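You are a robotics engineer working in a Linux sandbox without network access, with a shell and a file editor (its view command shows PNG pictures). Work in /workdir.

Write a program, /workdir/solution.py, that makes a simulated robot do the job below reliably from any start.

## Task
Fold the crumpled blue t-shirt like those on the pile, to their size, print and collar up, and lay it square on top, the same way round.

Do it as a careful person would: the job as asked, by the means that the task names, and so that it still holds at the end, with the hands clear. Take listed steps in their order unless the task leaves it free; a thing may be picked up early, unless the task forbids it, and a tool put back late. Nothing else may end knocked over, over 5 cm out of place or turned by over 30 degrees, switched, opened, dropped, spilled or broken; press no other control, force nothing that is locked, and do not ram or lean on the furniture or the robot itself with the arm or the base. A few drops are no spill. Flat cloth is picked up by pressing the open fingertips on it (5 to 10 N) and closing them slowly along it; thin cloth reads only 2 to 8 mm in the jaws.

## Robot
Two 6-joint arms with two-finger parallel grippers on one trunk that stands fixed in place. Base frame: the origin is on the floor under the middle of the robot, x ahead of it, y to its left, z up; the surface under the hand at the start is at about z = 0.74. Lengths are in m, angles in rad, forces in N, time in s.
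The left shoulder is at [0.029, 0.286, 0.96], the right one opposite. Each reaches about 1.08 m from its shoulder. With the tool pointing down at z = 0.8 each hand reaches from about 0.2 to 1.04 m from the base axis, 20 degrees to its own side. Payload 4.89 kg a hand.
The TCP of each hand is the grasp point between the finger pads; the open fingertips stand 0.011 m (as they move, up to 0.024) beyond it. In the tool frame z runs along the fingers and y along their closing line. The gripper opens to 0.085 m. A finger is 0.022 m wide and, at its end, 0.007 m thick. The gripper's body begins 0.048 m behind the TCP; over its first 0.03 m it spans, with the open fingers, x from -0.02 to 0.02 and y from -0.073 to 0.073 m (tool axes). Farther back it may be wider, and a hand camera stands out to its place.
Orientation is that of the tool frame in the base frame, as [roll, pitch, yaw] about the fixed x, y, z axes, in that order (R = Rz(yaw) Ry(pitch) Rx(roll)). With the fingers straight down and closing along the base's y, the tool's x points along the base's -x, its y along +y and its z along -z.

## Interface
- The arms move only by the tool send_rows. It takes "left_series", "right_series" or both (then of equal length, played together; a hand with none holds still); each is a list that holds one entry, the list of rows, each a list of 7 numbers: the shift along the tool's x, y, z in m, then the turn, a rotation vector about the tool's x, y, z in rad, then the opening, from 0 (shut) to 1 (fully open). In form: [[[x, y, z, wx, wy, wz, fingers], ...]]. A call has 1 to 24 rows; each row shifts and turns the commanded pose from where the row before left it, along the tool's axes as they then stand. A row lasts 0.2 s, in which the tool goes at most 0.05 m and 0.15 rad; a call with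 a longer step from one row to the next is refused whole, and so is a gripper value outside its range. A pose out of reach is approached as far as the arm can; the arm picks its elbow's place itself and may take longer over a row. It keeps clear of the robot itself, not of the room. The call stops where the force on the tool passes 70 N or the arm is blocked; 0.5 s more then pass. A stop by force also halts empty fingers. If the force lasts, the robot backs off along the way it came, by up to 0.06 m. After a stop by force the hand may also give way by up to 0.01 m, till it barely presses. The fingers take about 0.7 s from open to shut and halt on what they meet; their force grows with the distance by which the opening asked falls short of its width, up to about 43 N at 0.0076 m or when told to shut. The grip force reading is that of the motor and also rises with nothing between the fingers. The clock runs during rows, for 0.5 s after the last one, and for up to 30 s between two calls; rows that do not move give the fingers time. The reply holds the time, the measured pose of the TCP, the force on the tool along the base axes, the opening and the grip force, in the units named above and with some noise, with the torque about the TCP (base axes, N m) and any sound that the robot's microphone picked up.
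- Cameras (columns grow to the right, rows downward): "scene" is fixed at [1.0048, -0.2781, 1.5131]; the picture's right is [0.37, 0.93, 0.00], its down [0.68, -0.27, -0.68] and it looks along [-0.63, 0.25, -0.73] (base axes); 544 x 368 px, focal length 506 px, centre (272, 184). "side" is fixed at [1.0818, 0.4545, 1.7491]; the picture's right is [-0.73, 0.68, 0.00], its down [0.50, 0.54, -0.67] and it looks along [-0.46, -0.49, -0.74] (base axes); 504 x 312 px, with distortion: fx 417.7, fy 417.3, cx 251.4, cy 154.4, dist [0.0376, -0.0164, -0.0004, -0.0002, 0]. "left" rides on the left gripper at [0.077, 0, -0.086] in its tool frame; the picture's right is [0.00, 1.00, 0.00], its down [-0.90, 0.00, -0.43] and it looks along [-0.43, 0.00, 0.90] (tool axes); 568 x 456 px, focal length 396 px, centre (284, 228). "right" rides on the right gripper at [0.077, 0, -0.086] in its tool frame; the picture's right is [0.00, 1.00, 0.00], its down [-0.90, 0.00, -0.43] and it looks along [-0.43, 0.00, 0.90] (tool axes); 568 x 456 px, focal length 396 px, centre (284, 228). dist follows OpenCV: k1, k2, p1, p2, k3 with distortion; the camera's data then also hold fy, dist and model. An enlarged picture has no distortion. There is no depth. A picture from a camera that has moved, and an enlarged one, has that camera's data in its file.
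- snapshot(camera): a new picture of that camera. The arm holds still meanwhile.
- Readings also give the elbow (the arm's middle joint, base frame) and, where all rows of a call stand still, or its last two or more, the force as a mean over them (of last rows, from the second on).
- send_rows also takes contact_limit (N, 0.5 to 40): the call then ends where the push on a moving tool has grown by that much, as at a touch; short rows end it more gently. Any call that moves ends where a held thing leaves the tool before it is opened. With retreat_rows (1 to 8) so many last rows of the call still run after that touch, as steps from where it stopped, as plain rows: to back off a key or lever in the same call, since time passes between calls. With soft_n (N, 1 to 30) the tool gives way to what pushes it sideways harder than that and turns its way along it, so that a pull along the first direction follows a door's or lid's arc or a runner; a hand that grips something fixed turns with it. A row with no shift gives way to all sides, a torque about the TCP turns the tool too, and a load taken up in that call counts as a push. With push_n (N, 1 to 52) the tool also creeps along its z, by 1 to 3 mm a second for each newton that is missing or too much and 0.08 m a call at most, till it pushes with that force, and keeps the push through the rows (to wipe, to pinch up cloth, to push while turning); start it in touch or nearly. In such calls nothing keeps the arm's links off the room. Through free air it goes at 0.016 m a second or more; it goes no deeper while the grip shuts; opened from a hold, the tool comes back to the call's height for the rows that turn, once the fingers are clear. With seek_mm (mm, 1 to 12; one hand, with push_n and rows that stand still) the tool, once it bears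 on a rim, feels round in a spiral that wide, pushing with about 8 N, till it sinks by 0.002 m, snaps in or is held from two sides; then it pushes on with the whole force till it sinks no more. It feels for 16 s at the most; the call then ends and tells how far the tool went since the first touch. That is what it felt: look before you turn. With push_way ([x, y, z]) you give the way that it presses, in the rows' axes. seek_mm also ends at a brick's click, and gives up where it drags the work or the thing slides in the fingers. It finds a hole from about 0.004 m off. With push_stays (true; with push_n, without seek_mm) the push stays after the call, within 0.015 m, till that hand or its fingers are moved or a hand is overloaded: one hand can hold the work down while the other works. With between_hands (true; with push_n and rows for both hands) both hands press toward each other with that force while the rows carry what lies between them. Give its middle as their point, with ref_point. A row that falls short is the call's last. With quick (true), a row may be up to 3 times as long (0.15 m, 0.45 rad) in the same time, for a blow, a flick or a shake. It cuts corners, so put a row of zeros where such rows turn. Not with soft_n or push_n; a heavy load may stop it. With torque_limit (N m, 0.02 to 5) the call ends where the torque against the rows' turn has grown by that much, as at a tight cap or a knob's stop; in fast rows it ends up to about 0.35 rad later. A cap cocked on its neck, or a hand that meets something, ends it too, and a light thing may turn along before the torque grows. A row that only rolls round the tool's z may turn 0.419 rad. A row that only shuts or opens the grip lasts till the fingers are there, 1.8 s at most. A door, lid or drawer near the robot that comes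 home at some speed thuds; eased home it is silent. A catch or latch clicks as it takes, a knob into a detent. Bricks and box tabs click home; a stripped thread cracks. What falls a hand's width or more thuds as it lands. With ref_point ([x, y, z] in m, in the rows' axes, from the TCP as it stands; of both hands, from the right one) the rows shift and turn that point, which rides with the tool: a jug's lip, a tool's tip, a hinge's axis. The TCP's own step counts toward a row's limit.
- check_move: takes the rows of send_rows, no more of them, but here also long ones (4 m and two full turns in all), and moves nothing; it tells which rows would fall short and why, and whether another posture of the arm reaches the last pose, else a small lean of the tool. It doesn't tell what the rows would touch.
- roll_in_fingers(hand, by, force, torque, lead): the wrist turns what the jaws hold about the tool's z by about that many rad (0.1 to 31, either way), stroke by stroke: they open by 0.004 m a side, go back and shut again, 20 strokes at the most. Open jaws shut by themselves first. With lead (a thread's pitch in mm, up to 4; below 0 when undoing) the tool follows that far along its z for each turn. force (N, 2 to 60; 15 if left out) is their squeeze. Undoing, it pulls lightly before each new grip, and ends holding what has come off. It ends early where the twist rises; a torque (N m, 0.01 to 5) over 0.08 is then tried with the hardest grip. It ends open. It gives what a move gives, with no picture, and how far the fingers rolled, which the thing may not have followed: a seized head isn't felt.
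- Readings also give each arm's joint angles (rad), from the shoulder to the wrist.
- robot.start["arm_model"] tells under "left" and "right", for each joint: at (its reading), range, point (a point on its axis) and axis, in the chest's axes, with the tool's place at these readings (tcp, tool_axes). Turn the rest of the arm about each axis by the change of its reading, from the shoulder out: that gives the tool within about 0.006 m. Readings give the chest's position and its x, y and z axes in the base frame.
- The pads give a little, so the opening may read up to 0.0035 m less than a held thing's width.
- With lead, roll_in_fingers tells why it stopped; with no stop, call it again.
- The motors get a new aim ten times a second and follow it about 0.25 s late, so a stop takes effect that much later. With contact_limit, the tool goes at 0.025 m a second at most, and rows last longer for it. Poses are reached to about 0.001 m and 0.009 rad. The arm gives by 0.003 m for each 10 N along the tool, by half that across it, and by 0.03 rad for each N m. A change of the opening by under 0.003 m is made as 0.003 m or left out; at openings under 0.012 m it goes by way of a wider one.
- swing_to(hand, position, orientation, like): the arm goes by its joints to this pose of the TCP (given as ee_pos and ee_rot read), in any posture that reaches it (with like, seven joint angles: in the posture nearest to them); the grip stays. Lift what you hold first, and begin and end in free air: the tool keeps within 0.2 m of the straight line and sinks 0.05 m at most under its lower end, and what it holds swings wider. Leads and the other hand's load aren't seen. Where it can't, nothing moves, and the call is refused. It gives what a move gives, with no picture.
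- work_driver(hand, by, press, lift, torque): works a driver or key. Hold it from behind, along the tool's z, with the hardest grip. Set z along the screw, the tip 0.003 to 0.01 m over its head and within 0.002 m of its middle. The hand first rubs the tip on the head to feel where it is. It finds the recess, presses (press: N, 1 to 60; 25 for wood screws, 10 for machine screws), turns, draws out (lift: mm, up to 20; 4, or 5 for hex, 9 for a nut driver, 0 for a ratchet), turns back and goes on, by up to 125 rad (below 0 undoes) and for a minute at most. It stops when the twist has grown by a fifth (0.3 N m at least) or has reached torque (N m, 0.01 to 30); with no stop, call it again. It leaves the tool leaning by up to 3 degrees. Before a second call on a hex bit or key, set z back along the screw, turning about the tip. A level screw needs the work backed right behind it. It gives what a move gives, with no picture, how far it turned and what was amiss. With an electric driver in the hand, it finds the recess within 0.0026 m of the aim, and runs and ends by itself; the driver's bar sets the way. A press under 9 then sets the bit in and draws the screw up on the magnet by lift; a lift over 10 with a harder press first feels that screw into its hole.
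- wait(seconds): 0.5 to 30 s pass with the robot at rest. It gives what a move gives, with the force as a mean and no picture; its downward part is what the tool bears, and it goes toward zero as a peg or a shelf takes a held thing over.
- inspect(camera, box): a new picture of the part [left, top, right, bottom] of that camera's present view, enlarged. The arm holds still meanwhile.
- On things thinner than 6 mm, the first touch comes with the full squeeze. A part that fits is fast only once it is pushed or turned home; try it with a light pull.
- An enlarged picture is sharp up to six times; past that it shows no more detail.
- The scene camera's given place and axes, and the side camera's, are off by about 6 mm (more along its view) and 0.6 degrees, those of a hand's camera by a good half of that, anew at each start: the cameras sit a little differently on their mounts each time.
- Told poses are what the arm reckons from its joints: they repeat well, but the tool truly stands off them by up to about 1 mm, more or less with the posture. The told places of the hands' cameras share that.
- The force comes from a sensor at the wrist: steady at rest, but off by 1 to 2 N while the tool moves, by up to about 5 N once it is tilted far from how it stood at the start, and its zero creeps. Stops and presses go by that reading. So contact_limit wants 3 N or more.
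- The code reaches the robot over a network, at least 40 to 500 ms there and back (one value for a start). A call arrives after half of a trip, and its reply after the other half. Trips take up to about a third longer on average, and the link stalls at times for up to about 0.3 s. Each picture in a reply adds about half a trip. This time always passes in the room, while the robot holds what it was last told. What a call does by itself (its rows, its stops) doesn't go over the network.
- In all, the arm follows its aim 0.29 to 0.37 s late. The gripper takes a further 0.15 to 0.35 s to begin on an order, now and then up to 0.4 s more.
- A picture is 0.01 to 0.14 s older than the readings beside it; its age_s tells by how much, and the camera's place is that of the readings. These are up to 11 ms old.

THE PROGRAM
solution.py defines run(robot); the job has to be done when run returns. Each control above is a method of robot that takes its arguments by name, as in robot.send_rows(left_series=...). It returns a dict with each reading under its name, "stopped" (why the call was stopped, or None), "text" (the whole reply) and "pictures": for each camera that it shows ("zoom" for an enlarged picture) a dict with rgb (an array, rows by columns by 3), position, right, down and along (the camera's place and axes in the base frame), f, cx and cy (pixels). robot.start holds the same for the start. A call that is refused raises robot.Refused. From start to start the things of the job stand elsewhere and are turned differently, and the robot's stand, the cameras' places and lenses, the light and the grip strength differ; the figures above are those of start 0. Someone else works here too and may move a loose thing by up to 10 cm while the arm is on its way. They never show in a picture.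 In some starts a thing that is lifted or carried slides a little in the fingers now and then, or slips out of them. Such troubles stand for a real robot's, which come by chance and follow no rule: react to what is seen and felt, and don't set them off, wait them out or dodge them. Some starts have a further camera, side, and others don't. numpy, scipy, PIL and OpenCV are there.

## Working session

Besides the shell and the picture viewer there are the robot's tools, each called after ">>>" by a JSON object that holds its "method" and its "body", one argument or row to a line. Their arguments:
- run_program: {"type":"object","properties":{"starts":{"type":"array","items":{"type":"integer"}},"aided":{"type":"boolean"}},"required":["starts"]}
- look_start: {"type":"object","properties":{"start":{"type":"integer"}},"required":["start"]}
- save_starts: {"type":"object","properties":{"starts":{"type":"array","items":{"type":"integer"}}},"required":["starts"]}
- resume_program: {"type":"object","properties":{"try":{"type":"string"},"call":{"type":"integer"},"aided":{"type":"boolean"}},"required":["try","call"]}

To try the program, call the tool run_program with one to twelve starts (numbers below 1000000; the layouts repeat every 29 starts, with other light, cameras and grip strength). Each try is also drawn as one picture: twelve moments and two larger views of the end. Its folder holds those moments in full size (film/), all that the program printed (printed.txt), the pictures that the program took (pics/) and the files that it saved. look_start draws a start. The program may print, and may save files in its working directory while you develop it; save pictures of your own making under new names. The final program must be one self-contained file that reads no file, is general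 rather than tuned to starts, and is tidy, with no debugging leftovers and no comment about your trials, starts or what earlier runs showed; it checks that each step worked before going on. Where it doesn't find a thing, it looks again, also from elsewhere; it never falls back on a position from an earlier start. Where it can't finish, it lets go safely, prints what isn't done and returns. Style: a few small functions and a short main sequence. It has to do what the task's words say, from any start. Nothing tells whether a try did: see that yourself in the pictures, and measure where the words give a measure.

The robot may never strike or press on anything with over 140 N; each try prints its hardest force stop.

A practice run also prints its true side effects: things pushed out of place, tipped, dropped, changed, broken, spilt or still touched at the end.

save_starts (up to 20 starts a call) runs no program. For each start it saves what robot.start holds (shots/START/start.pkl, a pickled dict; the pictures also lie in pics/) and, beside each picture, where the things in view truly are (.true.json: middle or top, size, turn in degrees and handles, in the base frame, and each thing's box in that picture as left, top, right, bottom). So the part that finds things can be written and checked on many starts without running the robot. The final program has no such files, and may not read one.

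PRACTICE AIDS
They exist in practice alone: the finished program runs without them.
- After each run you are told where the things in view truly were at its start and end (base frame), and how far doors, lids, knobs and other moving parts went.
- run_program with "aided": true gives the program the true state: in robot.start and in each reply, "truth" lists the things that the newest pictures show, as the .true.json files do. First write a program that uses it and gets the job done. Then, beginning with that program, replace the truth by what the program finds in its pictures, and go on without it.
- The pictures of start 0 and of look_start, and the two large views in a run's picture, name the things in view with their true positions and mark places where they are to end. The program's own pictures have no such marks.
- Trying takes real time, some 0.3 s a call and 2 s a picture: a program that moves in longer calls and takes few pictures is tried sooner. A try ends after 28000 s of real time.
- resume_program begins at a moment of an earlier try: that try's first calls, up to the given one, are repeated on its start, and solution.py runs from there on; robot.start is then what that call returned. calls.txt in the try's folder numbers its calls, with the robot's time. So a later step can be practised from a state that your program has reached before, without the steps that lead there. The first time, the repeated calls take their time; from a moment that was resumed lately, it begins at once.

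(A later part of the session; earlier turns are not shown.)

```bash
cd /workdir && sed -n 420,928p src/main.py
```

```text
        if lookup(free, np.array([xy, xy + gap * way])).all():
            if turn: note('turned', turn)  #dev
            return Aim(xy + gap / 2 * way, TABLE + 0.06, shutting_along(way, arm.yaw - 0.3 * SIDE[hand]), gap)
    raise Setback("the shirt lies too near the pile or the table's edge")


def pinch(arms, desk, picks, gap=0.042, tilt=0.0):
    """Presses one fingertip on the cloth (hand: Pick), and sweeps the edge in to it with the other.

    On many layers, a tilt keeps the sweeping fingertip down on the table."""
    aims, rows = {}, {}
    for h, pick in picks.items():
        aim = straddle(arms, desk, h, pick, gap)
        inward = np.sign((aim.xy - pick.xy) @ [np.sin(aim.yaw), -np.cos(aim.yaw)])
        aims[h] = aim._replace(tilt=-inward * tilt)
        rows[h] = [[0, float(step * inward * gap / 6), step * tilt * gap / 4, 0, 0, 0, share * gap / OPEN]
                   for step, share in [(0, 1)] * (5 if tilt else 3) + [(1, 0.67), (1, 0.33), (1, 0), (0, 0)]]
    arms.travel(aims, {h: aim._replace(z=TABLE + 0.008 + 0.025 * tilt) for h, aim in aims.items()})
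    try:
        arms.send(rows, push_n=7)
    except Stopped:
        arms.grip(picks, 0)
    snap(arms, picks)  #dev
    note('gaps', [arms.state[h + '_finger_gap'] * 1000 for h in picks])  #dev
    if not all(arms.holds(h) for h in picks):
        arms.grip(picks, gap)
        raise Missed("the fingers missed the cloth")


def catch(arms, desk, hand, pick):
    """Shuts the fingers just clear of the table, on an edge that stands up; tells whether they hold it."""
    aim = straddle(arms, desk, hand, Pick(pick.xy - 0.018 * pick.out, pick.out), 0.068)
    arms.travel({hand: aim}, {hand: aim._replace(z=TABLE + 0.004)})
    snap(arms, [hand])  #dev
    arms.send({hand: [[0] * 6 + [share * aim.gap / OPEN] for share in (0.8, 0.6, 0.4, 0.2, 0, 0, 0)]})
    snap(arms, [hand])  #dev
    note('catch', arms.state[hand + '_finger_gap'] * 1000)  #dev
    if not arms.holds(hand):
        arms.grip([hand], 0.042)
    return arms.holds(hand)


def retried(step):
    """After a miss, the step begins again with a fresh look."""
    def again(*args):
        for _ in range(2):
            try:
                return step(*args)
            except Missed as miss:
                print(miss)
                note('MISS')  #dev
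        return step(*args)
    return again


def release(arms, ways):
    """Lets go, and tips the pinched ends over in those directions as the fingers rise."""
    arms.grip(ways, 0.028)
    places = {h: arms.place(h) for h in ways}
    arms.move({h: Aim(xy + 0.04 * ways[h], z + 0.006, yaw) for h, (xy, z, yaw, *_) in places.items()}, speed=0.1)


def abreast(frame, along, span, z, square=False):
    """Aims side by side; square turns the fingers to shut along the frame."""
    return {h: Aim(frame.at(along, SIDE[h] * span / 2), z, frame.yaw - SIDE[h] * np.pi / 2 if square else None)
            for h in HANDS}


def stretch(arms, site, along, z, span, step):
    """Lifts the cloth and parts the hands till it is taut between them; gives that span."""
    arms.travel(abreast(site, along, span, z))
    slack = np.inf
    while True:
        arms.move(abreast(site, along, span, z), rest=2)
        pull = np.subtract(arms.state["right_mean force"], arms.state["left_mean force"])[:2] @ site.v
        slack = min(slack, pull)
        note('stretch', span, pull)  #dev
        if pull > slack + 2.5:
            return span
        span += step
        require(span < 0.65, "the shirt does not come taut")


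def lay(arms, site, start, end, span, hang):
    """Brushes the hanging cloth down on the table between those places along the site, and lets go."""
    way = np.sign(end - start)
    arms.move(abreast(site, start, span, TABLE + hang + 0.03),
              abreast(site, start + 0.05 * way, span, TABLE + hang - 0.05),
              abreast(site, end - 0.08 * way, span, TABLE + 0.06),
              abreast(site, end, span - 0.008, TABLE + 0.012))
    release(arms, {h: SIDE[h] * site.v for h in HANDS})


def fold_over(arms, ends, height, way, tug=0):
    """Carries the pinched spots over to their ends (hand: spot) in arcs, and lets go.

    The arcs end beyond that by the tug, which draws the flap straight."""
    stops = []
    for share in np.linspace(0, 1, 9)[1:]:
        stops.append({})
        for h, end in ends.items():
            xy, _, yaw, *_ = arms.place(h)
            turn = shutting_along(way, yaw) - yaw
            stops[-1][h] = Aim(xy + (end + tug - xy) * (1 - np.cos(np.pi * share)) / 2,
                               TABLE + height * share + 0.42 * norm(end - xy) * np.sin(np.pi * share),
                               yaw + share * turn * (abs(turn) < 0.9))
    arms.move(*stops, {h: stops[-1][h]._replace(xy=end) for h, end in ends.items()}, speed=0.16)
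    release(arms, {h: way for h in ends})


# ---------------------------------------------------------------- spreading

@retried
def pick_tip(arms, desk, xy):
    """Pinches an outstanding tip: one on the left, or on the right of a shirt spread face up. Gives the hand."""
    outline, face_up = find_shirt(arms, desk, xy)
    outward = outline - GRID[filled(outline)].mean(0)
    side = -1 if face_up and area(outline) > 0.1 else 1
    merit = norm(outward) + 0.4 * side * outward @ desk.site.v - lookup(covered(desk.pile, 0.05), outline)
    tip = corner(outline, outward[np.argmax(merit)])
    show('heap', outline.mean(0), [outline], [tip.xy])  #dev
    hand = "left" if arms.reach("left", tip.xy) < 0.95 else "right"
    pinch(arms, desk, {hand: tip})
    return hand


def trail(arms, site, hand):
    """Lets the shirt hang from the hand, then draws it out so that its lowest corner lies on the table."""
    foot = site.at(-0.08, -SIDE[hand] * 0.1)
    arms.move({hand: arms.place(hand)._replace(z=max(arms.place(hand).z, TABLE + 0.25))})
    arms.travel({hand: Aim(foot, TABLE + 0.6)})
    arms.move({hand: Aim(foot + 0.03 * SIDE[hand] * site.v, TABLE + 0.53)},
              {hand: Aim(site.at(-0.03, SIDE[hand] * 0.25), TABLE + 0.3)})
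    return foot


@retried
def pick_tail(arms, desk, hand, foot):
    """Pinches the end of the trail with that hand; gives its distance from the other hand."""
    held = arms.place(OTHER[hand])
    view = see(picture_of(arms, hand, foot + 0.05 * SIDE[hand] * desk.site.v, 1.12))
    patches = outlines(view.cloth & desk.top & ~covered(desk.pile, 0.012) & (norm(GRID - foot) < 0.35))
    require(patches, "the shirt's lowest corner is not in view")
    tip = corner(patches[0], foot - held.xy, 0.022)
    require(norm(tip.xy - held.xy) > 0.2, "the shirt does not hang loose")
    show('tail', foot, [patches[0]], [tip.xy])  #dev
    pinch(arms, desk, {hand: tip})
    return np.hypot(norm(tip.xy - held.xy), held.z - TABLE)


def lay_by_ends(arms, desk, hand, swaps):
    """A shirt hung by a cuff or a hem corner has the corner opposite, or the other cuff, lowest.

    A swap gives up the first grip, which may be neither, for the lowest corner."""
    for turn in range(3):
        foot = trail(arms, desk.site, hand)
        span = pick_tail(arms, desk, OTHER[hand], foot)
        if turn >= swaps:
            span = stretch(arms, desk.site, 0.08, TABLE + 0.39, span - 0.02, 0.024)
            if span > 0.46:
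                return lay(arms, desk.site, 0.2, -0.19, span - 0.02, 0.35)
        arms.travel(abreast(desk.site, 0.0, 0.3, TABLE + 0.3))
        arms.grip([hand], 0.04)
        arms.move({hand: Aim(desk.site.at(-0.1, SIDE[hand] * 0.33), TABLE + 0.3)})
        hand = OTHER[hand]
    raise Setback("no two opposite corners were found")


def far_hem(outline, site):
    """Picks at the corners of the hem, if that lies straight along the far side."""
    ends = [outline[np.argmax(outline @ (site.u + 0.8 * SIDE[h] * site.v))] for h in HANDS]
    if 0.27 < norm(ends[0] - ends[1]) < 0.37:
        hem = Frame(np.mean(ends, 0), np.array([[0, 1], [-1, 0]]) @ (ends[0] - ends[1]))
        along, across = hem.local(outline)
        body = lookup(filled(outline), hem.at(*np.mgrid[-0.15:-0.025:0.01, -0.12:0.12:0.01]))
        note('hem?', along.max(), body.mean(), np.degrees(hem.yaw - site.yaw), np.ptp(across[along > -0.12]))  #dev
        if along.max() < 0.025 and body.mean() > 0.95 and np.ptp(across[along > -0.12]) < 0.39:
            return {h: hem_corner(outline, hem, h) for h in HANDS}


def triangle_picks(outline, site):
    """Picks at the cuffs or at the hem's corners, for a shirt that lies folded slantwise with its peak ahead.

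    The shorter side from the peak to the base is the hem if it is straight, or if the longer is too short for the shoulders."""
    outward = {h: SIDE[h] * site.v - 0.5 * site.u for h in HANDS}
    cuffs = max(({h: corner(outline, outward[h]), OTHER[h]: corner(outline, site.u - 0.9 * SIDE[h] * site.v)} for h in HANDS),
                key=lambda picks: apart(picks) + max(pick.xy @ site.u for pick in picks.values()))
    hand = min(HANDS, key=lambda h: norm(corner(outline, outward[h]).xy - corner(outline, site.u).xy))
    end, peak = (corner(outline, way, 0).xy for way in (outward[hand], site.u))
    require(norm(peak - end) > 0.2, "the shirt is still bunched up")
    along, across = Frame(end, peak - end).local(outline)
    bulges = [(SIDE[hand] * across[abs(along - a) < 0.004]).max() for a in np.arange(0.06, norm(peak - end) - 0.02, 0.01)]
    note('slant', norm(peak - end), min(bulges), max(bulges), 'cuffs', apart(cuffs))  #dev
    if apart(cuffs) < 0.465 or (0.31 < norm(peak - end) < 0.355 and np.abs(bulges).max() < 0.018):
        return {hand: corner(outline, outward[hand]), OTHER[hand]: corner(outline, site.u)}
    return cuffs


def apart(picks):
    return norm(picks["left"].xy - picks["right"].xy)


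def lay_by_picks(arms, desk, aside, picks):
    """What proves as wide as the hem is laid away from the robot on the site; anything wider, toward it and aside."""
    site = desk.site
    pinch(arms, desk, picks)
    if apart(picks) < 0.37:
        span = stretch(arms, site, -0.15, TABLE + 0.5, apart(picks) - 0.025, 0.012)
    else:
        span = stretch(arms, aside, 0.1, TABLE + 0.4, apart(picks) - 0.05, 0.024)
    if span < 0.37:
        lay(arms, site, max(-0.33, 0.28 - site.origin[0]), 0.218, span - 0.006, 0.45)
    else:
        lay(arms, aside, 0.22, -0.19, span - 0.02, 0.36)


def body_frame(outline, frame, start, end):
    """The middle of the shirt with u along its two straight sides, and its length and width."""
    lines = [edge_line(outline, frame, side, start, end) for side in (1, -1)]
    frame = Frame((lines[0].origin + lines[1].origin) / 2, lines[0].u + lines[1].u)
    along, across = frame.local(outline)
    hem = np.median(along[(abs(across) < 0.07) & (along > along.mean())])
    width = np.subtract(*(frame.local(line.at((start + end) / 2, 0))[1] for line in lines))
    note('body', width, hem - along.min(), np.degrees(lines[0].yaw), np.degrees(lines[1].yaw))  #dev
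    return Frame(frame.at((hem + along.min()) / 2, 0), frame.u), hem - along.min(), width


def neck(outline, frame):
    """The middle between the collar's two tips."""
    along, across = frame.local(outline)
    tips = [outline[np.argmin(along + (abs(across - side * 0.055) > 0.04))] for side in (1, -1)]
    note('neck', frame.local(np.mean(tips, 0))[1], norm(tips[0] - tips[1]), (tips[0] - tips[1]) @ frame.u)  #dev
    return np.mean(tips, 0)


def flat_frame(outline, site):
    """The middle of the flat shirt, with u from its neck to its hem."""
    along = site.local(outline)[0]
    body, length, _ = body_frame(outline, box(outline[along > along.max() - 0.24], site.u)[0], -0.1, 0.08)
    hem = Frame(body.at(length / 2, 0), body.at(length / 2, 0) - neck(outline, body))
    return Frame(hem.at(-0.23, 0), hem.u)


def edge_line(outline, frame, side, start, end):
    """The straight line through that side of the outline between two places along the frame."""
    along, across = frame.local(outline)
    edge = (along > start) & (along < end) & (side * across > 0)
    require(edge.sum() > 20, "the shirt has no straight side")
    slope, offset = np.polyfit(along[edge], across[edge], 1)
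    return Frame(frame.at(0, offset), frame.u + slope * frame.v)


def lies_flat(outline, site):
    """Whether the outline is a flat shirt's: it lacks none of the body, and has nothing beyond."""
    if np.ptp(site.local(outline)[0]) < 0.43:
        return False
    frame = flat_frame(outline, site)
    cloth, shirt = filled(outline), filled(frame.at(*SHIRT.T))
    body = morph(shirt, cv2.MORPH_ERODE, 0.012) & (abs(frame.local(GRID)[1]) < 0.155)
    lacking, beyond = body & ~cloth, cloth & ~morph(shirt, cv2.MORPH_DILATE, 0.03)
    note('misfit', lacking.sum() * CELL ** 2 * 1e4, beyond.sum() * CELL ** 2 * 1e4)  #dev
    show('flat', site.origin, [outline, frame.at(*SHIRT.T)])  #dev
    return max(lacking.sum(), beyond.sum()) * CELL ** 2 < 0.0006


def spread(arms, desk, xy, swaps):
    """Lays the shirt flat and face down, with its collar toward the robot."""
    site = desk.site
    aside = Frame(site.at(0, -0.03 * np.sign(site.local(desk.pile.frame.origin)[1])), site.u)
    lay_by_ends(arms, desk._replace(site=aside), pick_tip(arms, desk, xy), swaps)
    for rounds_left in range(5, -1, -1):
        outline, face_up = find_shirt(arms, desk)
        hem = far_hem(outline, site)
        if hem and lies_flat(outline, site):
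            return require(not face_up, "the shirt lies face up")
        require(rounds_left, "the shirt does not lie flat")
        picks = hem or triangle_picks(outline, site)
        show('hem' if hem else 'triangle', site.origin, [outline], [p.xy for p in picks.values()])  #dev
        with suppress(Missed):
            lay_by_picks(arms, desk, aside, picks)


# ---------------------------------------------------------------- folding

@retried
def fold_sleeve(arms, desk, hand, crease):
    outline, _ = find_shirt(arms, desk)
    pick = sleeve_end(outline, crease, hand)
    along, across = crease.local(pick.xy)
    end = crease.at(along, SIDE[hand] * 0.008 - across)
    show('side', desk.site.origin, [outline, crease.at(np.array([-0.3, 0.3]), np.zeros(2))], [pick.xy, end])  #dev
    pinch(arms, desk, {hand: pick})
    fold_over(arms, {hand: end}, 0.022, -SIDE[hand] * crease.v)


@retried
def fold_hem(arms, desk, hand, crease, flat):
    """The hem's corner, which the sleeve may have drawn up or over, goes to the mirror of its flat place."""
    outline, _ = find_shirt(arms, desk)
    pick = hem_corner(outline, crease, hand)
    along, across = crease.local(hem_corner(flat, crease, hand).xy)
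    end = crease.at(along - 0.003, SIDE[hand] * 0.003 - across)
    beyond = SIDE[hand] * crease.local(pick.xy)[1] + BITE
    note('hem out', beyond)  #dev
    show('side', desk.site.origin, [outline, crease.at(np.array([-0.3, 0.3]), np.zeros(2))], [pick.xy, end])  #dev
    if beyond > 0.008:
        if beyond > 0.05 or not catch(arms, desk, hand, pick):
            pinch(arms, desk, {hand: pick})
        fold_over(arms, {hand: end}, 0.014, -SIDE[hand] * crease.v, (0.012 if beyond > 0.05 else 0.024) * crease.u)


def fold_sides(arms, desk):
    calibrate(arms, desk)
    outline, _ = find_shirt(arms, desk)
    frame = flat_frame(outline, desk.site)
    note('flat at', frame.at(0.23, 0.172), frame.at(0.23, -0.172))  #dev
    for hand in ("right", "left"):
        crease = Frame(frame.at(0, SIDE[hand] * (desk.pile.width / 2 - 0.004)), frame.u)
        fold_sleeve(arms, desk, hand, crease)
        fold_hem(arms, desk, hand, crease, outline)


@retried
def fold_in_half(arms, desk):
    """Lays the collar on the hem; gives the place of the packet."""
    outline, _ = find_shirt(arms, desk)
    strip, length, width = body_frame(outline, box(outline, desk.site.u)[0], -0.18, 0.08)
    collar = Frame(neck(outline, strip), strip.u)
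    note('strip', length, width, np.ptp(strip.local(outline)[1]), area(outline) / length, np.degrees(strip.yaw))  #dev
    picks = {h: rim(outline, collar.at(0.06, SIDE[h] * 0.074), -strip.u, 0.032) for h in HANDS}
    along = np.mean([strip.local(pick.xy)[0] for pick in picks.values()])
    ends = {h: strip.at(0.004 - along, SIDE[h] * 0.075) for h in HANDS}
    show('strip', strip.origin, [corners_of(strip, length, desk.pile.width)], [p.xy for p in picks.values()] + list(ends.values()))  #dev
    require(length > 0.46 and abs(strip.local(collar.origin)[1]) < 0.014 and width > desk.pile.width - 0.022
            and np.ptp(strip.local(outline)[1]) < desk.pile.width + 0.02, "the sides are not folded straight")
    pinch(arms, desk, picks, 0.048, 0.1)
    fold_over(arms, ends, 0.026, strip.u)
    return strip.at(length / 4, 0)


# ---------------------------------------------------------------- stacking

def find_packet(arms, desk, xy):
    """The outline and the measures of the folded shirt, seen by the camera that measures the pile."""
    view = see(picture_of(arms, nearer(arms, desk.pile.frame.origin), xy, 1.12), TABLE + 0.012)
    patches = outlines(view.cloth & desk.top & ~covered(desk.pile, 0.012))
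    require(patches, "the folded shirt is not in view")
    frame, length, width = body_frame(patches[0], box(patches[0], desk.site.u)[0], -0.085, 0.07)
    along = frame.local(patches[0])[0]
    packet = Packet(Frame(frame.at((along.min() + along.max()) / 2, 0), frame.u), np.ptp(along), width, None, None)
    note('packet', packet.length, width, np.ptp(frame.local(patches[0])[1]), area(patches[0]) / packet.length / width)  #dev
    show('packet', frame.origin, [corners_of(*packet[:3])], half=0.2)  #dev
    require(neat(view, patches[0], desk.pile._replace(frame=packet.frame)), "the shirt is not folded neatly")
    return patches[0], packet


def neat(view, outline, pile):
    """Whether that outline is square and like the pile's, with the logo round, in the middle and toward the fold."""
    logos = outlines(view.logo & filled(outline))
    if not logos:
        return False
    along, across = pile.frame.local(outline)
    edges = np.array([-along.min(), along.max(), -across.min(), across.max()]) - np.repeat([pile.length, pile.width], 2) / 2
    roundness = area(logos[0]) / np.pi / cv2.minEnclosingCircle(logos[0].astype(np.float32))[1] ** 2
    logo = pile.frame.local(GRID[filled(logos[0])].mean(0))
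    fill = area(outline) / np.prod(box(outline, pile.frame.u)[1:])
    note('neat', edges, fill, roundness, area(logos[0]) * 1e4, logo)  #dev
    return np.all(abs(edges) < [0.018, 0.024, 0.018, 0.018]) and fill > 0.84 and roundness > 0.8 and abs(logo[1]) < 0.016 < -logo[0]


def plan_stand(arms, desk, packet):
    """The nearest place for the pile at which both hands reach its far end, and pass each other's arm at its near end."""
    pile = desk.pile
    along, across = np.mgrid[-0.3:0.3:61j, -0.3:0.3:61j].reshape(2, -1)
    spots = pile.frame.at(along, across)
    edge = pile.frame.at(*np.mgrid[-1:2, -1:2].reshape(2, -1) * [[pile.length / 2], [pile.width / 2]]) - pile.frame.origin
    cost = abs(along) + abs(across)
    cost += 9 * ((room(desk.top & ~covered(packet, 0.05), spots, edge) < 0.005) & (cost > 0.005))
    for hand in HANDS:
        far, near = (pile.frame.at(along + end, across + SIDE[hand] * 0.08) for end in (0.14, -0.1))
        cost += 10 * np.maximum(arms.reach(hand, far) - REACH, 0)
        cost += 10 * np.maximum(0.342 - (near - arms.shoulder[OTHER[hand]][:2]) @ (1, 0.8 * SIDE[hand]), 0)
    return spots[np.argmin(cost)]


def slide(arms, pile, xy):
    """Pushes the pile along its own axes to that spot, with both fingertips low at its side."""
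    hand, middle = nearer(arms, pile.frame.origin), pile.frame.origin
    for axis, size in ((pile.frame.u, pile.length), (pile.frame.v, pile.width)):
        distance = (xy - middle) @ axis
        if abs(distance) > 0.005:
            way = np.sign(distance) * axis
            yaw = pile.frame.yaw + np.pi / 2 * (way @ pile.frame.v)
            start, end = middle - (size / 2 + 0.05) * way, middle + (abs(distance) - size / 2) * way
            arms.travel({hand: Aim(start, TABLE + 0.16, yaw, OPEN)}, {hand: Aim(start, TABLE - 0.004, yaw)})
            arms.move({hand: Aim(end, TABLE - 0.004, yaw)}, {hand: Aim(end - 0.03 * way, TABLE + 0.01, yaw)},
                      {hand: Aim(end - 0.03 * way, TABLE + 0.16, yaw)}, speed=0.1)
            middle = middle + distance * axis
    return pile._replace(frame=Frame(middle, pile.frame.u))


@retried
def carry(arms, desk, xy):
    """Lifts the packet by the ends of its fold, and brushes it down on the pile."""
    outline, (packet, length, width, *_) = find_packet(arms, desk, xy)
    pile, top, span = desk.pile.frame, desk.pile.top, width - 0.044
    fold = np.mean([packet.local(rim(outline, packet.at(0, side * span / 2), -packet.u, 0.032).xy)[0] for side in (1, -1)])
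    pinch(arms, desk, {h: Pick(packet.at(fold, SIDE[h] * span / 2), -packet.u) for h in HANDS}, 0.052, 0.22)
    arms.move(abreast(packet, -0.07, span, TABLE + 0.12, True),
              abreast(packet, 0.0, span, top + length + 0.02, True),
              abreast(pile, 0.14, span, top + length + 0.02, True), speed=0.16, rest=2)
    cams(arms)  #dev
    arms.move(*(abreast(pile, along, span, top + height, True) for along, height in
                ((0.12, length - 0.03), (0.04, length - 0.08), (-0.06, 0.07), (fold + 0.001, 0.028))), speed=0.12)
    arms.grip(HANDS, 0.034)


def find_stack(arms, pile):
    """What shows of the pile with the shirt on it, and its outline."""
    picture = picture_of(arms, nearer(arms, pile.frame.origin), pile.frame.origin, 1.2, pile.frame.yaw)
    view = see(picture, pile.top + 0.02)
    patches = outlines(view.cloth & covered(pile, 0.2))
    require(patches, "the pile is not in view")
    show('final', pile.frame.origin, [corners_of(*pile[:3])], half=0.2)  #dev
    cams(arms)  #dev
    return view, patches[0]


def slide_back(arms, pile, home):
    """Pushes the pile home, till it is seen to be there."""
    for _ in range(3):
        pile = slide(arms, pile, home)
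        pile = pile._replace(frame=box(find_stack(arms, pile)[1], pile.frame.u)[0])
        note('back', pile.frame.local(home))  #dev
        if norm(pile.frame.origin - home) < 0.025:
            return
    print("the pile is not quite back in its place")


def stack(arms, desk, xy):
    """Lays the packet on the pile. A pile beyond one hand's reach is slid nearer for that, and back."""
    home = pile = measure_pile(arms, desk.pile)
    stand = plan_stand(arms, desk._replace(pile=home), find_packet(arms, desk._replace(pile=home), xy)[1])
    note('stand', home.frame.local(stand))  #dev
    try:
        if norm(stand - home.frame.origin) > 0.015:
            pile = slide(arms, home, stand)
            pile = measure_pile(arms, pile)
            note('slid', pile.frame.local(stand))  #dev
        carry(arms, desk._replace(pile=pile), xy)
        require(neat(*find_stack(arms, pile), pile), "the shirt does not lie square on the pile")
    finally:
        let_go(arms, desk.site)
        if pile is not home:
            slide_back(arms, pile, home.frame.origin)


def take_off(arms, desk):
    """Takes the shirt off the pile again."""
    hand = nearer(arms, desk.pile.frame.origin)
    aim = Aim(desk.pile.frame.origin, desk.pile.top + 0.12, desk.pile.frame.yaw, 0.06)
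    arms.travel({hand: aim}, {hand: aim._replace(z=desk.pile.top + 0.02)})
    arms.send({hand: [[0] * 6 + [gap / OPEN] for gap in [0.06] * 8 + [0.04, 0.02, 0, 0]]}, push_n=6)
    require(arms.holds(hand), "the shirt was not found")
    let_go(arms, desk.site)


def let_go(arms, site):
    """Trails whatever the hands hold out on the site, by the hand with the most in it."""
    shut = sorted((h for h in HANDS if not arms.gap[h]), key=lambda h: -arms.state[h + "_finger_gap"])
    with suppress(Setback):
        for hand in shut[1:]:
            arms.grip([hand], 0.04)
        for hand in filter(arms.holds, shut[:1]):
            held = arms.place(hand)
            arms.move({hand: Aim(held.xy + (site.origin - held.xy) * 0.15, max(held.z, TABLE + 0.4), held.yaw)})
            arms.travel({hand: Aim(site.at(0, -SIDE[hand] * 0.1), TABLE + 0.55)},
                        {hand: Aim(site.at(0, SIDE[hand] * 0.15), TABLE + 0.06)})
    if shut:
        with suppress(Setback):
            arms.grip(shut, 0.04)


def clear_hands(arms):
    """Takes the hands up and to their sides, singly, in case one is in the other's way."""
    for hand in 2 * sorted(HANDS, key=lambda h: -SIDE[h] * arms.place(h).xy[1]):
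        with suppress(Setback):
            here = arms.place(hand)
            arms.move({hand: here._replace(z=max(here.z, TABLE + 0.15))}, {hand: arms.parked(hand)})


def run(robot):
    robot = Spy(robot)  #dev
    arms, desk = Arms(robot), None
    for attempt in range(ATTEMPTS):
        try:
            desk, xy = survey(arms, desk)
            if xy is None:
                take_off(arms, desk)
            spread(arms, desk, xy, swaps=min(attempt, 1))
            fold_sides(arms, desk)
            stack(arms, desk, fold_in_half(arms, desk))
            return
        except Setback as setback:
            print(setback)
            note('SETBACK', str(setback))  #dev
            let_go(arms, desk and desk.site)
            clear_hands(arms)
    print("not done: the shirt does not lie neatly folded on the pile")
```

```bash
cd /workdir && cat tools/build.py tools/ed.py tools/brief.sh tools/notes.py src/v.py; ls tools src; ls runs | tail -20
```

```text
import sys,re
src=open('/workdir/src/main.py').read()
if 'final' in sys.argv:
    src=''.join(l for l in src.splitlines(True) if '#dev' not in l)
else:
    src+='\n'+open('/workdir/tools/dev.py').read()
    for f in sys.argv[1:]: src+='\n'+open(f).read()
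open('/workdir/solution.py','w').write(src)
compile(src,'solution.py','exec')
import re
P='/workdir/src/main.py'
S={'s':open(P).read()}
def rep(a,b,n=1):
    assert S['s'].count(a)>=1,a
    assert n==0 or S['s'].count(a)==n,(a,S['s'].count(a))
    S['s']=S['s'].replace(a,b)
def fn(name,new):
    """replace a top-level function (with its decorator)"""
    m=re.search(r'^(@\w+\n)?def '+name+r'\(.*?(?=^\S(?!.*#dev)|\Z)',S['s'],re.S|re.M) if False else None
    L=S['s'].split('\n');i=next(k for k,l in enumerate(L) if l.startswith('def '+name+'('))
    j=i+1
    while j<len(L) and (not L[j] or L[j][0]==' '): j+=1
    while not L[j-1]: j-=1
    if L[i-1].startswith('@'): i-=1
    if not new.strip(): j+=2
    L[i:j]=new.strip('\n').split('\n') if new.strip() else [];S['s']='\n'.join(L)
def save(): open(P,'w').write(S['s']);compile(S['s'],P,'exec')
python tools/notes.py $1 | grep -v 'gaps\|stretch\|hem?\|cuffs\|neck\|body\|aim\|flat at\|>> pile' | sed 's/t=None >> //; s/t=[0-9.]* >> //' | cut -c1-200 | awk '/^==/{printf "\n%s",$0;next}{gsub(/^ +/,"");printf " | %s",$0}END{print ""}'
import sys,glob,re
for d in sorted(glob.glob('runs/'+sys.argv[1]+'*')):
    print('==',d);last='';st=[]
    for l in open(d+'/log.txt'):
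        if l.startswith('#'):
            last=l.split()[0]+' '+l.split()[1]
            if 'STOP' in l: print('  ',l[:250].strip())
        elif l.startswith('>> stretch'): st.append('%s:%s'%tuple(l.split()[2:4]))
        elif l.startswith('>>') or ('note' in l and ('short' in l or 'reach' in l or 'sound' in l or 'heard' in l)):
            if st: print('     stretch',' '.join(st[-5:]),'n=%d'%len(st));st=[]
            print('  ',last,l.strip().replace(', ',',')[:300])
    if st: print('     stretch',' '.join(st[-5:]),'n=%d'%len(st))
VAR.update(snap=0); VARS=[dict(tilt=0.08),dict(tilt=0.14)]
ATTEMPTS=3
src:
main.py
main_018.py
main_021.py
main_030.py
main_032.py
main_035.py
main_036.py
r1.py
r2.py
v.py
x_check.py

tools:
brief.sh
build.py
cat.py
crop.py
dev.py
ed.py
grid.py
kin.py
lg.py
lib0.py
lib1.py
mont.py
notes.py
ortho.py
plan.py
reach.py
res.py
t1.py
t10.py
t11.py
t12.py
t13.py
t14.py
t2.py
t3.py
t4.py
t5.py
t6.py
t7.py
t8.py
t9.py
tables.pkl
tables.py
035_start58
035_start59
035_start60
035_start61
035_start62
035_start63
035_start64
035_start75
036_start65
036_start66
036_start67
036_start68
036_start69
036_start70
036_start71
036_start72
036_start73
036_start74
036_start76
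036_start77
```

```bash
cd /workdir && cat tools/dev.py tools/t14.py tools/t9.py && python tools/build.py src/v.py && echo built
```

```text
import time as _time, pickle as _pickle
class Spy:
    """development wrapper: logs every call (and the truth when aided) to log.txt"""
    def __init__(s, robot):
        s._r=robot; s.start=robot.start; s.Refused=robot.Refused; s.f=open('log.txt','a'); s.n=0; s.truth=None; s.t0=_time.time()
        s._truth(robot.start)
        p=np.r_[robot.start['left_ee_pos'],robot.start['right_ee_pos']]; DEV['layout']=int(round(p.sum()*1e4)); VAR.update(VARS[DEV['layout']%len(VARS)] if VARS else {}); s.log('>> layout',DEV['layout'],VAR)
    def _truth(s,r):
        for th in r.get('truth') or []:
            if th['name']=='blue t-shirt':
                s.truth=th; s.log('      truth own',th['own_corners'],'neck',th['neck'],'open',th['lies_open'],'top',th['top_z'],{k:v for k,v in th.items() if k not in('name','centre','corners','top_z','own_corners','lies_open','neck','box')})
    def log(s,*a): print(*a,file=s.f,flush=True)
    def __getattr__(s,name):
        fn=getattr(s._r,name)
        def call(**kw):
            t=_time.time(); r=fn(**kw); s.n+=1
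            opt={k:v for k,v in kw.items() if not k.endswith('series')}
            hs=[h for h in('left','right') if h+'_series' in kw or kw.get('hand')==h]
            txt=' | '.join(f"{h[0].upper()} {r[h+'_ee_pos']} F{r[h+'_contact_force']} gap {r[h+'_finger_gap']} {r[h+'_grip_force']}" for h in hs if h+'_ee_pos' in r)
            n=[len(kw[h+'_series'][0]) for h in hs if h+'_series' in kw]
            s.log(f"#{s.n} t={r.get('t')} real={_time.time()-t:.0f}/{_time.time()-s.t0:.0f} {name} {n[:1] or ''} {opt or ''} {'STOP:'+str(r['stopped']) if r.get('stopped') else ''} {txt}")
            extra=[l for l in r.get('text','').split('\n') if l and not l.startswith(('t:','left_','right_','chest','left joints','right joints'))]
            if extra: s.log('      note',' / '.join(extra)[:400])
            s._truth(r)
            return r
        return call
DEV={'n':0,'log':None}
def note(*a):
    with open('log.txt','a') as f: print('>>',*[np.round(x,3).tolist() if isinstance(x,(float,np.floating,np.ndarray,tuple,list)) else x for x in a],file=f)
def show(name,mid,lines=(),points=(),half=0.36):
    im=np.clip(DEV['ortho']*1.3,0,255).astype(np.uint8);k=1 if half>0.4 else 2
    im=cv2.resize(im,None,fx=k,fy=k,interpolation=cv2.INTER_CUBIC)
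    px=lambda p:np.round(((np.asarray(p)-GRID[0,0])/CELL+0.5)*k-0.5).astype(np.int32)[...,::-1]
    for l,c in zip(lines,[(255,0,0),(0,200,0),(255,255,0),(255,0,255)]*3): cv2.polylines(im,[np.ascontiguousarray(px(l))],True,c,1)
    for p in points: cv2.circle(im,tuple(int(v) for v in px(p)),4,(255,255,255),1)
    c,r=px(mid);h=int(half/CELL*k);im=np.pad(im,((h,h),(h,h),(0,0)))[r:r+2*h,c:c+2*h][::-1,::-1]
    DEV['n']+=1;cv2.imwrite('d%02d_%s.png'%(DEV['n'],name),im[:,:,::-1])
def corners_of(F,l,w): return F.at(np.array([1,1,-1,-1])*l/2,np.array([1,-1,-1,1])*w/2)
LAYOUT={0: [0.534, 0.173, 1.08, 0.696, -0.342, 1.041], 1: [0.587, 0.318, 1.092, 0.612, -0.133, 1.034], 2: [0.576, 0.308, 1.057, 0.555, -0.078, 1.005], 3: [0.44, 0.527, 1.061, 0.56, 0.022, 1.068], 4: [0.534, 0.172, 1.031, 0.675, -0.343, 1.071], 5: [0.618, 0.276, 1.106, 0.587, -0.2, 1.0], 6: [0.588, 0.188, 1.033, 0.689, -0.314, 1.04], 7: [0.577, 0.281, 1.003, 0.546, -0.297, 1.006], 8: [0.647, 0.321, 1.061, 0.523, -0.201, 1.074], 9: [0.544, 0.135, 1.008, 0.508, -0.36, 1.052], 10: [0.559, 0.487, 1.054, 0.558, -0.052, 1.008], 11: [0.534, 0.173, 1.005, 0.592, -0.275, 1.01], 12: [0.59, 0.414, 1.077, 0.578, -0.192, 1.085], 13: [0.524, 0.199, 1.032, 0.507, -0.24, 1.076], 14: [0.434, 0.565, 1.093, 0.618, -0.018, 1.008], 15: [0.674, 0.44, 1.082, 0.547, -0.124, 1.074], 16: [0.606, 0.18, 1.026, 0.603, -0.346, 1.094], 17: [0.554, 0.084, 1.036, 0.527, -0.497, 1.018], 18: [0.533, 0.171, 1.091, 0.62, -0.264, 1.088], 19: [0.557, 0.06, 1.037, 0.418, -0.499, 1.081], 20: [0.539, 0.153, 1.005, 0.552, -0.217, 1.031], 21: [0.55, 0.109, 1.081, 0.54, -0.298, 1.102], 22: [0.515, 0.359, 1.027, 0.55, -0.105, 1.074], 23: [0.573, 0.184, 1.009, 0.602, -0.41, 1.022], 24: [0.648, 0.263, 1.046, 0.537, -0.284, 1.072], 25: [0.538, 0.156, 1.076, 0.675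, -0.242, 1.027], 26: [0.568, 0.257, 1.009, 0.562, -0.237, 1.042], 27: [0.56, 0.003, 1.061, 0.51, -0.571, 1.057], 28: [0.534, 0.389, 1.054, 0.55, -0.108, 1.035]}
VAR={};VARS={}
def snap(arms,hands):
    if VAR.get('snap'):
        for h in hands: arms.robot.snapshot(camera=h)
def cams(arms):
    if VAR.get('snap'):
        for c in ('scene','side'):
            if c in arms.robot.start['pictures']: arms.robot.snapshot(camera=c)
import sys,glob,pickle,json;sys.path.insert(0,'tools')
exec(open('src/main.py').read());exec(open('tools/dev.py').read())
from PIL import Image
def load(f):
    j=json.load(open(f[:-4]+'.json'));p={k:np.array(v) if isinstance(v,list) else v for k,v in j.items()};p['rgb']=np.array(Image.open(f).convert('RGB'));return p
if __name__=='__main__':
    fs=sorted(glob.glob('runs/026_start22/pics/00[1-4]_*.png'))[:2];table=np.zeros(GRID.shape[:2],bool);ims=[]
    for f in fs:
        v=see(load(f));table|=filled(outlines(v.table)[0]);ims.append(DEV['ortho'].copy())
    top=filled(cv2.convexHull(GRID[table].astype(np.float32))[:,0])
    np.save('tools/top22.npy',top)
    im=np.where(ims[0].sum(2,keepdims=True)>ims[1].sum(2,keepdims=True),ims[0],ims[1]).copy()
    cv2.polylines(im,[np.ascontiguousarray(cells(outlines(top)[0])[:,::-1])],True,(255,0,0))
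    for s in (1,-1): cv2.circle(im,tuple(int(v) for v in cells(np.array([0.06,0.42*s]))[::-1]),int(1.05/CELL),(0,255,0))
    for x in np.arange(0.2,1.4,0.2):
        for y in np.arange(-1,1.1,0.2): cv2.circle(im,tuple(int(v) for v in cells(np.array([x,y]))[::-1]),2,(255,255,255),-1)
    cv2.imwrite('view/a.png',im[::-1,::-1,::-1]);print(cv2.approxPolyDP(outlines(top)[0].astype(np.float32),0.02,True)[:,0])
import sys,glob,pickle,time;sys.path.insert(0,'tools')
exec(open('src/main.py').read());exec(open('tools/dev.py').read())
note=lambda *a:None; show=lambda *a,**k:None
T=pickle.load(open('tools/tables.pkl','rb'))
class R: start=pickle.load(open('shots/0/start.pkl','rb'))
arms=Arms(R)
for s in range(29):
    t=T[s];F=Frame(t['pile'],np.array([np.cos(t['yaw']),np.sin(t['yaw'])]));pile=Packet(F,0.239,0.206,0.78,None)
    top=filled(t['box']);S=plan_site(arms,top,pile);pk=Packet(Frame(S.at(0.11,0),S.u),0.245,0.21,None,None)
    out=[]
    for REACH in (1.05,1.0):
        st=plan_stand(arms,Desk(top,pile,S),pk);out.append((np.round(F.local(st),2).tolist(),round(float(arms.reach('left',st+F.at(0.14,0.08)-F.origin)),2)))
    print(s,S.origin.round(2),out)
built
```

>>> {"method": "run_program", "body": {
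  "starts": [78,79,80,81,82,83,84,85,86,87,88,89]
}}

```text
start 78: the program ran to its end; ended at 244 s after 113 calls; force stops 0; side effects: none; picture: runs/037_start78/film.png
truly, at the start (base frame, m): blue t-shirt middle [0.637, 0.047, 0.766], its own corners (two of the hem, then the upper outer ends) [[0.578, 0.04, 0.746], [0.616, 0.078, 0.742], [0.637, 0.012, 0.741], [0.677, 0.188, 0.747]], the middle of its top edge [0.687, 0.073, 0.742], 20% lying open; folded blue t-shirt middle [0.657, -0.275, 0.771], turned -91.0 degrees; folded blue t-shirt middle [0.655, -0.285, 0.75], turned -94.0 degrees
truly, at the end (base frame, m): blue t-shirt middle [0.643, -0.28, 0.794], its own corners (two of the hem, then the upper outer ends) [[0.747, -0.267, 0.792], [0.738, -0.319, 0.797], [0.664, -0.359, 0.791], [0.669, -0.227, 0.789]], the middle of its top edge [0.764, -0.278, 0.79], 26% lying open

start 79: the program ran to its end; ended at 279 s after 111 calls; force stops 0; side effects: none; picture: runs/037_start79/film.png
truly, at the start (base frame, m): blue t-shirt middle [0.462, -0.048, 0.766], its own corners (two of the hem, then the upper outer ends) [[0.406, -0.069, 0.746], [0.435, -0.023, 0.742], [0.471, -0.082, 0.741], [0.467, 0.098, 0.747]], the middle of its top edge [0.504, -0.011, 0.742], 21% lying open; folded blue t-shirt middle [0.443, -0.344, 0.771], turned -89.0 degrees; folded blue t-shirt middle [0.441, -0.352, 0.75], turned -92.0 degrees
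truly, at the end (base frame, m): blue t-shirt middle [0.429, -0.347, 0.794], its own corners (two of the hem, then the upper outer ends) [[0.547, -0.324, 0.791], [0.561, -0.38, 0.798], [0.408, -0.379, 0.793], [0.415, -0.254, 0.793]], the middle of its top edge [0.544, -0.354, 0.793], 26% lying open

start 80: the program ran to its end; ended at 117 s after 57 calls; force stops 0; side effects: none; picture: runs/037_start80/film.png
truly, at the start (base frame, m): blue t-shirt middle [0.843, 0.167, 0.766], its own corners (two of the hem, then the upper outer ends) [[0.787, 0.187, 0.746], [0.838, 0.204, 0.742], [0.828, 0.136, 0.741], [0.94, 0.276, 0.747]], the middle of its top edge [0.899, 0.169, 0.742], 20% lying open; folded blue t-shirt middle [0.616, -0.104, 0.771], turned -123.0 degrees; folded blue t-shirt middle [0.617, -0.107, 0.75], turned -125.0 degrees
truly, at the end (base frame, m): blue t-shirt middle [0.963, 0.142, 0.768], its own corners (two of the hem, then the upper outer ends) [[0.912, 0.112, 0.749], [0.88, 0.099, 0.751], [1.007, 0.068, 0.742], [0.984, 0.23, 0.744]], the middle of its top edge [0.964, 0.109, 0.742], 20% lying open
the left hand fell short
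the left hand fell short
the left hand fell short
not done: the shirt does not lie neatly folded on the pile

start 81: the program ran to its end; ended at 290 s after 112 calls; force stops 0; side effects: none; picture: runs/037_start81/film.png
truly, at the start (base frame, m): blue t-shirt middle [0.631, -0.016, 0.766], its own corners (two of the hem, then the upper outer ends) [[0.571, -0.018, 0.746], [0.612, 0.016, 0.742], [0.628, -0.051, 0.741], [0.681, 0.121, 0.747]], the middle of its top edge [0.682, 0.006, 0.742], 20% lying open; folded blue t-shirt middle [0.739, -0.418, 0.771], turned -79.0 degrees; folded blue t-shirt middle [0.741, -0.42, 0.75], turned -81.0 degrees
truly, at the end (base frame, m): blue t-shirt middle [0.728, -0.431, 0.794], its own corners (two of the hem, then the upper outer ends) [[0.832, -0.402, 0.794], [0.851, -0.465, 0.79], [0.763, -0.402, 0.786], [0.707, -0.342, 0.793]], the middle of its top edge [0.846, -0.418, 0.789], 27% lying open

start 82: the program ran to its end; ended at 231 s after 111 calls; force stops 0; side effects: none; picture: runs/037_start82/film.png
truly, at the start (base frame, m): blue t-shirt middle [0.534, -0.08, 0.766], its own corners (two of the hem, then the upper outer ends) [[0.483, -0.111, 0.746], [0.502, -0.061, 0.742], [0.548, -0.112, 0.741], [0.511, 0.064, 0.747]], the middle of its top edge [0.568, -0.036, 0.742], 20% lying open; folded blue t-shirt middle [0.6, -0.32, 0.771], turned -92.0 degrees; folded blue t-shirt middle [0.598, -0.331, 0.75], turned -94.0 degrees
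truly, at the end (base frame, m): blue t-shirt middle [0.587, -0.326, 0.794], its own corners (two of the hem, then the upper outer ends) [[0.7, -0.303, 0.789], [0.707, -0.405, 0.795], [0.584, -0.432, 0.795], [0.591, -0.254, 0.791]], the middle of its top edge [0.706, -0.323, 0.794], 27% lying open

start 83: the program ran to its end; ended at 238 s after 100 calls; force stops 0; side effects: none; picture: runs/037_start83/film.png
truly, at the start (base frame, m): blue t-shirt middle [0.381, -0.059, 0.766], its own corners (two of the hem, then the upper outer ends) [[0.323, -0.075, 0.746], [0.355, -0.032, 0.742], [0.387, -0.093, 0.741], [0.396, 0.087, 0.747]], the middle of its top edge [0.425, -0.025, 0.742], 20% lying open; folded blue t-shirt middle [0.43, -0.389, 0.771], turned -80.0 degrees; folded blue t-shirt middle [0.433, -0.39, 0.75], turned -83.0 degrees
truly, at the end (base frame, m): blue t-shirt middle [0.421, -0.389, 0.794], its own corners (two of the hem, then the upper outer ends) [[0.519, -0.343, 0.803], [0.559, -0.419, 0.789], [0.415, -0.439, 0.79], [0.429, -0.321, 0.79]], the middle of its top edge [0.538, -0.372, 0.794], 27% lying open

start 84: the program ran to its end; ended at 283 s after 114 calls; force stops 0; side effects: none; picture: runs/037_start84/film.png
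truly, at the start (base frame, m): blue t-shirt middle [0.778, -0.068, 0.766], its own corners (two of the hem, then the upper outer ends) [[0.719, -0.074, 0.746], [0.758, -0.037, 0.742], [0.777, -0.103, 0.741], [0.82, 0.072, 0.747]], the middle of its top edge [0.828, -0.043, 0.742], 20% lying open; folded blue t-shirt middle [0.728, -0.422, 0.771], turned -107.0 degrees; folded blue t-shirt middle [0.724, -0.43, 0.75], turned -110.0 degrees
truly, at the end (base frame, m): blue t-shirt middle [0.715, -0.428, 0.794], its own corners (two of the hem, then the upper outer ends) [[0.838, -0.464, 0.794], [0.807, -0.532, 0.788], [0.749, -0.414, 0.799], [0.662, -0.347, 0.798]], the middle of its top edge [0.82, -0.468, 0.796], 28% lying open

start 85: the program ran to its end; ended at 254 s after 114 calls; force stops 0; side effects: none; picture: runs/037_start85/film.png
truly, at the start (base frame, m): blue t-shirt middle [0.561, -0.326, 0.766], its own corners (two of the hem, then the upper outer ends) [[0.502, -0.331, 0.746], [0.541, -0.295, 0.742], [0.56, -0.361, 0.741], [0.604, -0.186, 0.747]], the middle of its top edge [0.611, -0.302, 0.742], 20% lying open; folded blue t-shirt middle [0.685, -0.603, 0.771], turned -70.0 degrees; folded blue t-shirt middle [0.688, -0.606, 0.75], turned -73.0 degrees
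truly, at the end (base frame, m): blue t-shirt middle [0.675, -0.618, 0.796], its own corners (two of the hem, then the upper outer ends) [[0.767, -0.55, 0.787], [0.817, -0.645, 0.785], [0.671, -0.665, 0.803], [0.639, -0.541, 0.791]], the middle of its top edge [0.781, -0.581, 0.788], 26% lying open

start 86: the program ran to its end; ended at 219 s after 99 calls; force stops 0; side effects: none; picture: runs/037_start86/film.png
truly, at the start (base frame, m): blue t-shirt middle [0.52, 0.145, 0.766], its own corners (two of the hem, then the upper outer ends) [[0.461, 0.14, 0.746], [0.5, 0.176, 0.742], [0.519, 0.11, 0.741], [0.563, 0.284, 0.747]], the middle of its top edge [0.57, 0.169, 0.742], 20% lying open; folded blue t-shirt middle [0.617, -0.209, 0.771], turned -79.0 degrees; folded blue t-shirt middle [0.619, -0.211, 0.75], turned -82.0 degrees
truly, at the end (base frame, m): blue t-shirt middle [0.604, -0.212, 0.796], its own corners (two of the hem, then the upper outer ends) [[0.729, -0.151, 0.789], [0.736, -0.237, 0.798], [0.587, -0.29, 0.791], [0.563, -0.149, 0.79]], the middle of its top edge [0.72, -0.197, 0.788], 27% lying open

start 87: the program ran to its end; ended at 241 s after 114 calls; force stops 0; side effects: none; picture: runs/037_start87/film.png
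truly, at the start (base frame, m): blue t-shirt middle [0.599, -0.056, 0.766], its own corners (two of the hem, then the upper outer ends) [[0.547, -0.086, 0.746], [0.567, -0.036, 0.742], [0.613, -0.088, 0.741], [0.579, 0.088, 0.747]], the middle of its top edge [0.634, -0.013, 0.742], 20% lying open; folded blue t-shirt middle [0.606, -0.32, 0.771], turned -93.0 degrees
truly, at the end (base frame, m): blue t-shirt middle [0.598, -0.319, 0.794], its own corners (two of the hem, then the upper outer ends) [[0.701, -0.323, 0.797], [0.726, -0.394, 0.791], [0.63, -0.286, 0.804], [0.593, -0.238, 0.795]], the middle of its top edge [0.715, -0.333, 0.794], 27% lying open

start 88: the program ran to its end; ended at 595 s after 245 calls; force stops 0; side effects: none; picture: runs/037_start88/film.png
truly, at the start (base frame, m): blue t-shirt middle [0.74, 0.055, 0.766], its own corners (two of the hem, then the upper outer ends) [[0.683, 0.041, 0.746], [0.716, 0.083, 0.742], [0.745, 0.021, 0.741], [0.76, 0.2, 0.747]], the middle of its top edge [0.786, 0.088, 0.742], 21% lying open; folded blue t-shirt middle [0.811, -0.243, 0.771], turned -104.0 degrees; folded blue t-shirt middle [0.807, -0.254, 0.75], turned -106.0 degrees
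truly, at the end (base frame, m): blue t-shirt middle [0.8, 0.131, 0.746], its own corners (two of the hem, then the upper outer ends) [[0.728, 0.262, 0.764], [1.035, 0.289, 0.754], [1.013, -0.022, 0.741], [0.509, 0.12, 0.751]], the middle of its top edge [0.729, -0.046, 0.744], 72% lying open
the shirt does not lie square on the pile
the left hand fell short
the left hand fell short
not done: the shirt does not lie neatly folded on the pile

start 89: the program ran to its end; ended at 239 s after 112 calls; force stops 0; side effects: none; picture: runs/037_start89/film.png
truly, at the start (base frame, m): blue t-shirt middle [0.439, 0.058, 0.766], its own corners (two of the hem, then the upper outer ends) [[0.38, 0.057, 0.746], [0.422, 0.091, 0.742], [0.436, 0.023, 0.741], [0.492, 0.194, 0.747]], the middle of its top edge [0.491, 0.079, 0.742], 20% lying open; folded blue t-shirt middle [0.537, -0.309, 0.771], turned -87.0 degrees; folded blue t-shirt middle [0.536, -0.315, 0.75], turned -90.0 degrees
truly, at the end (base frame, m): blue t-shirt middle [0.531, -0.312, 0.794], its own corners (two of the hem, then the upper outer ends) [[0.656, -0.288, 0.796], [0.659, -0.351, 0.797], [0.508, -0.39, 0.79], [0.468, -0.214, 0.792]], the middle of its top edge [0.647, -0.316, 0.79], 27% lying open
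```

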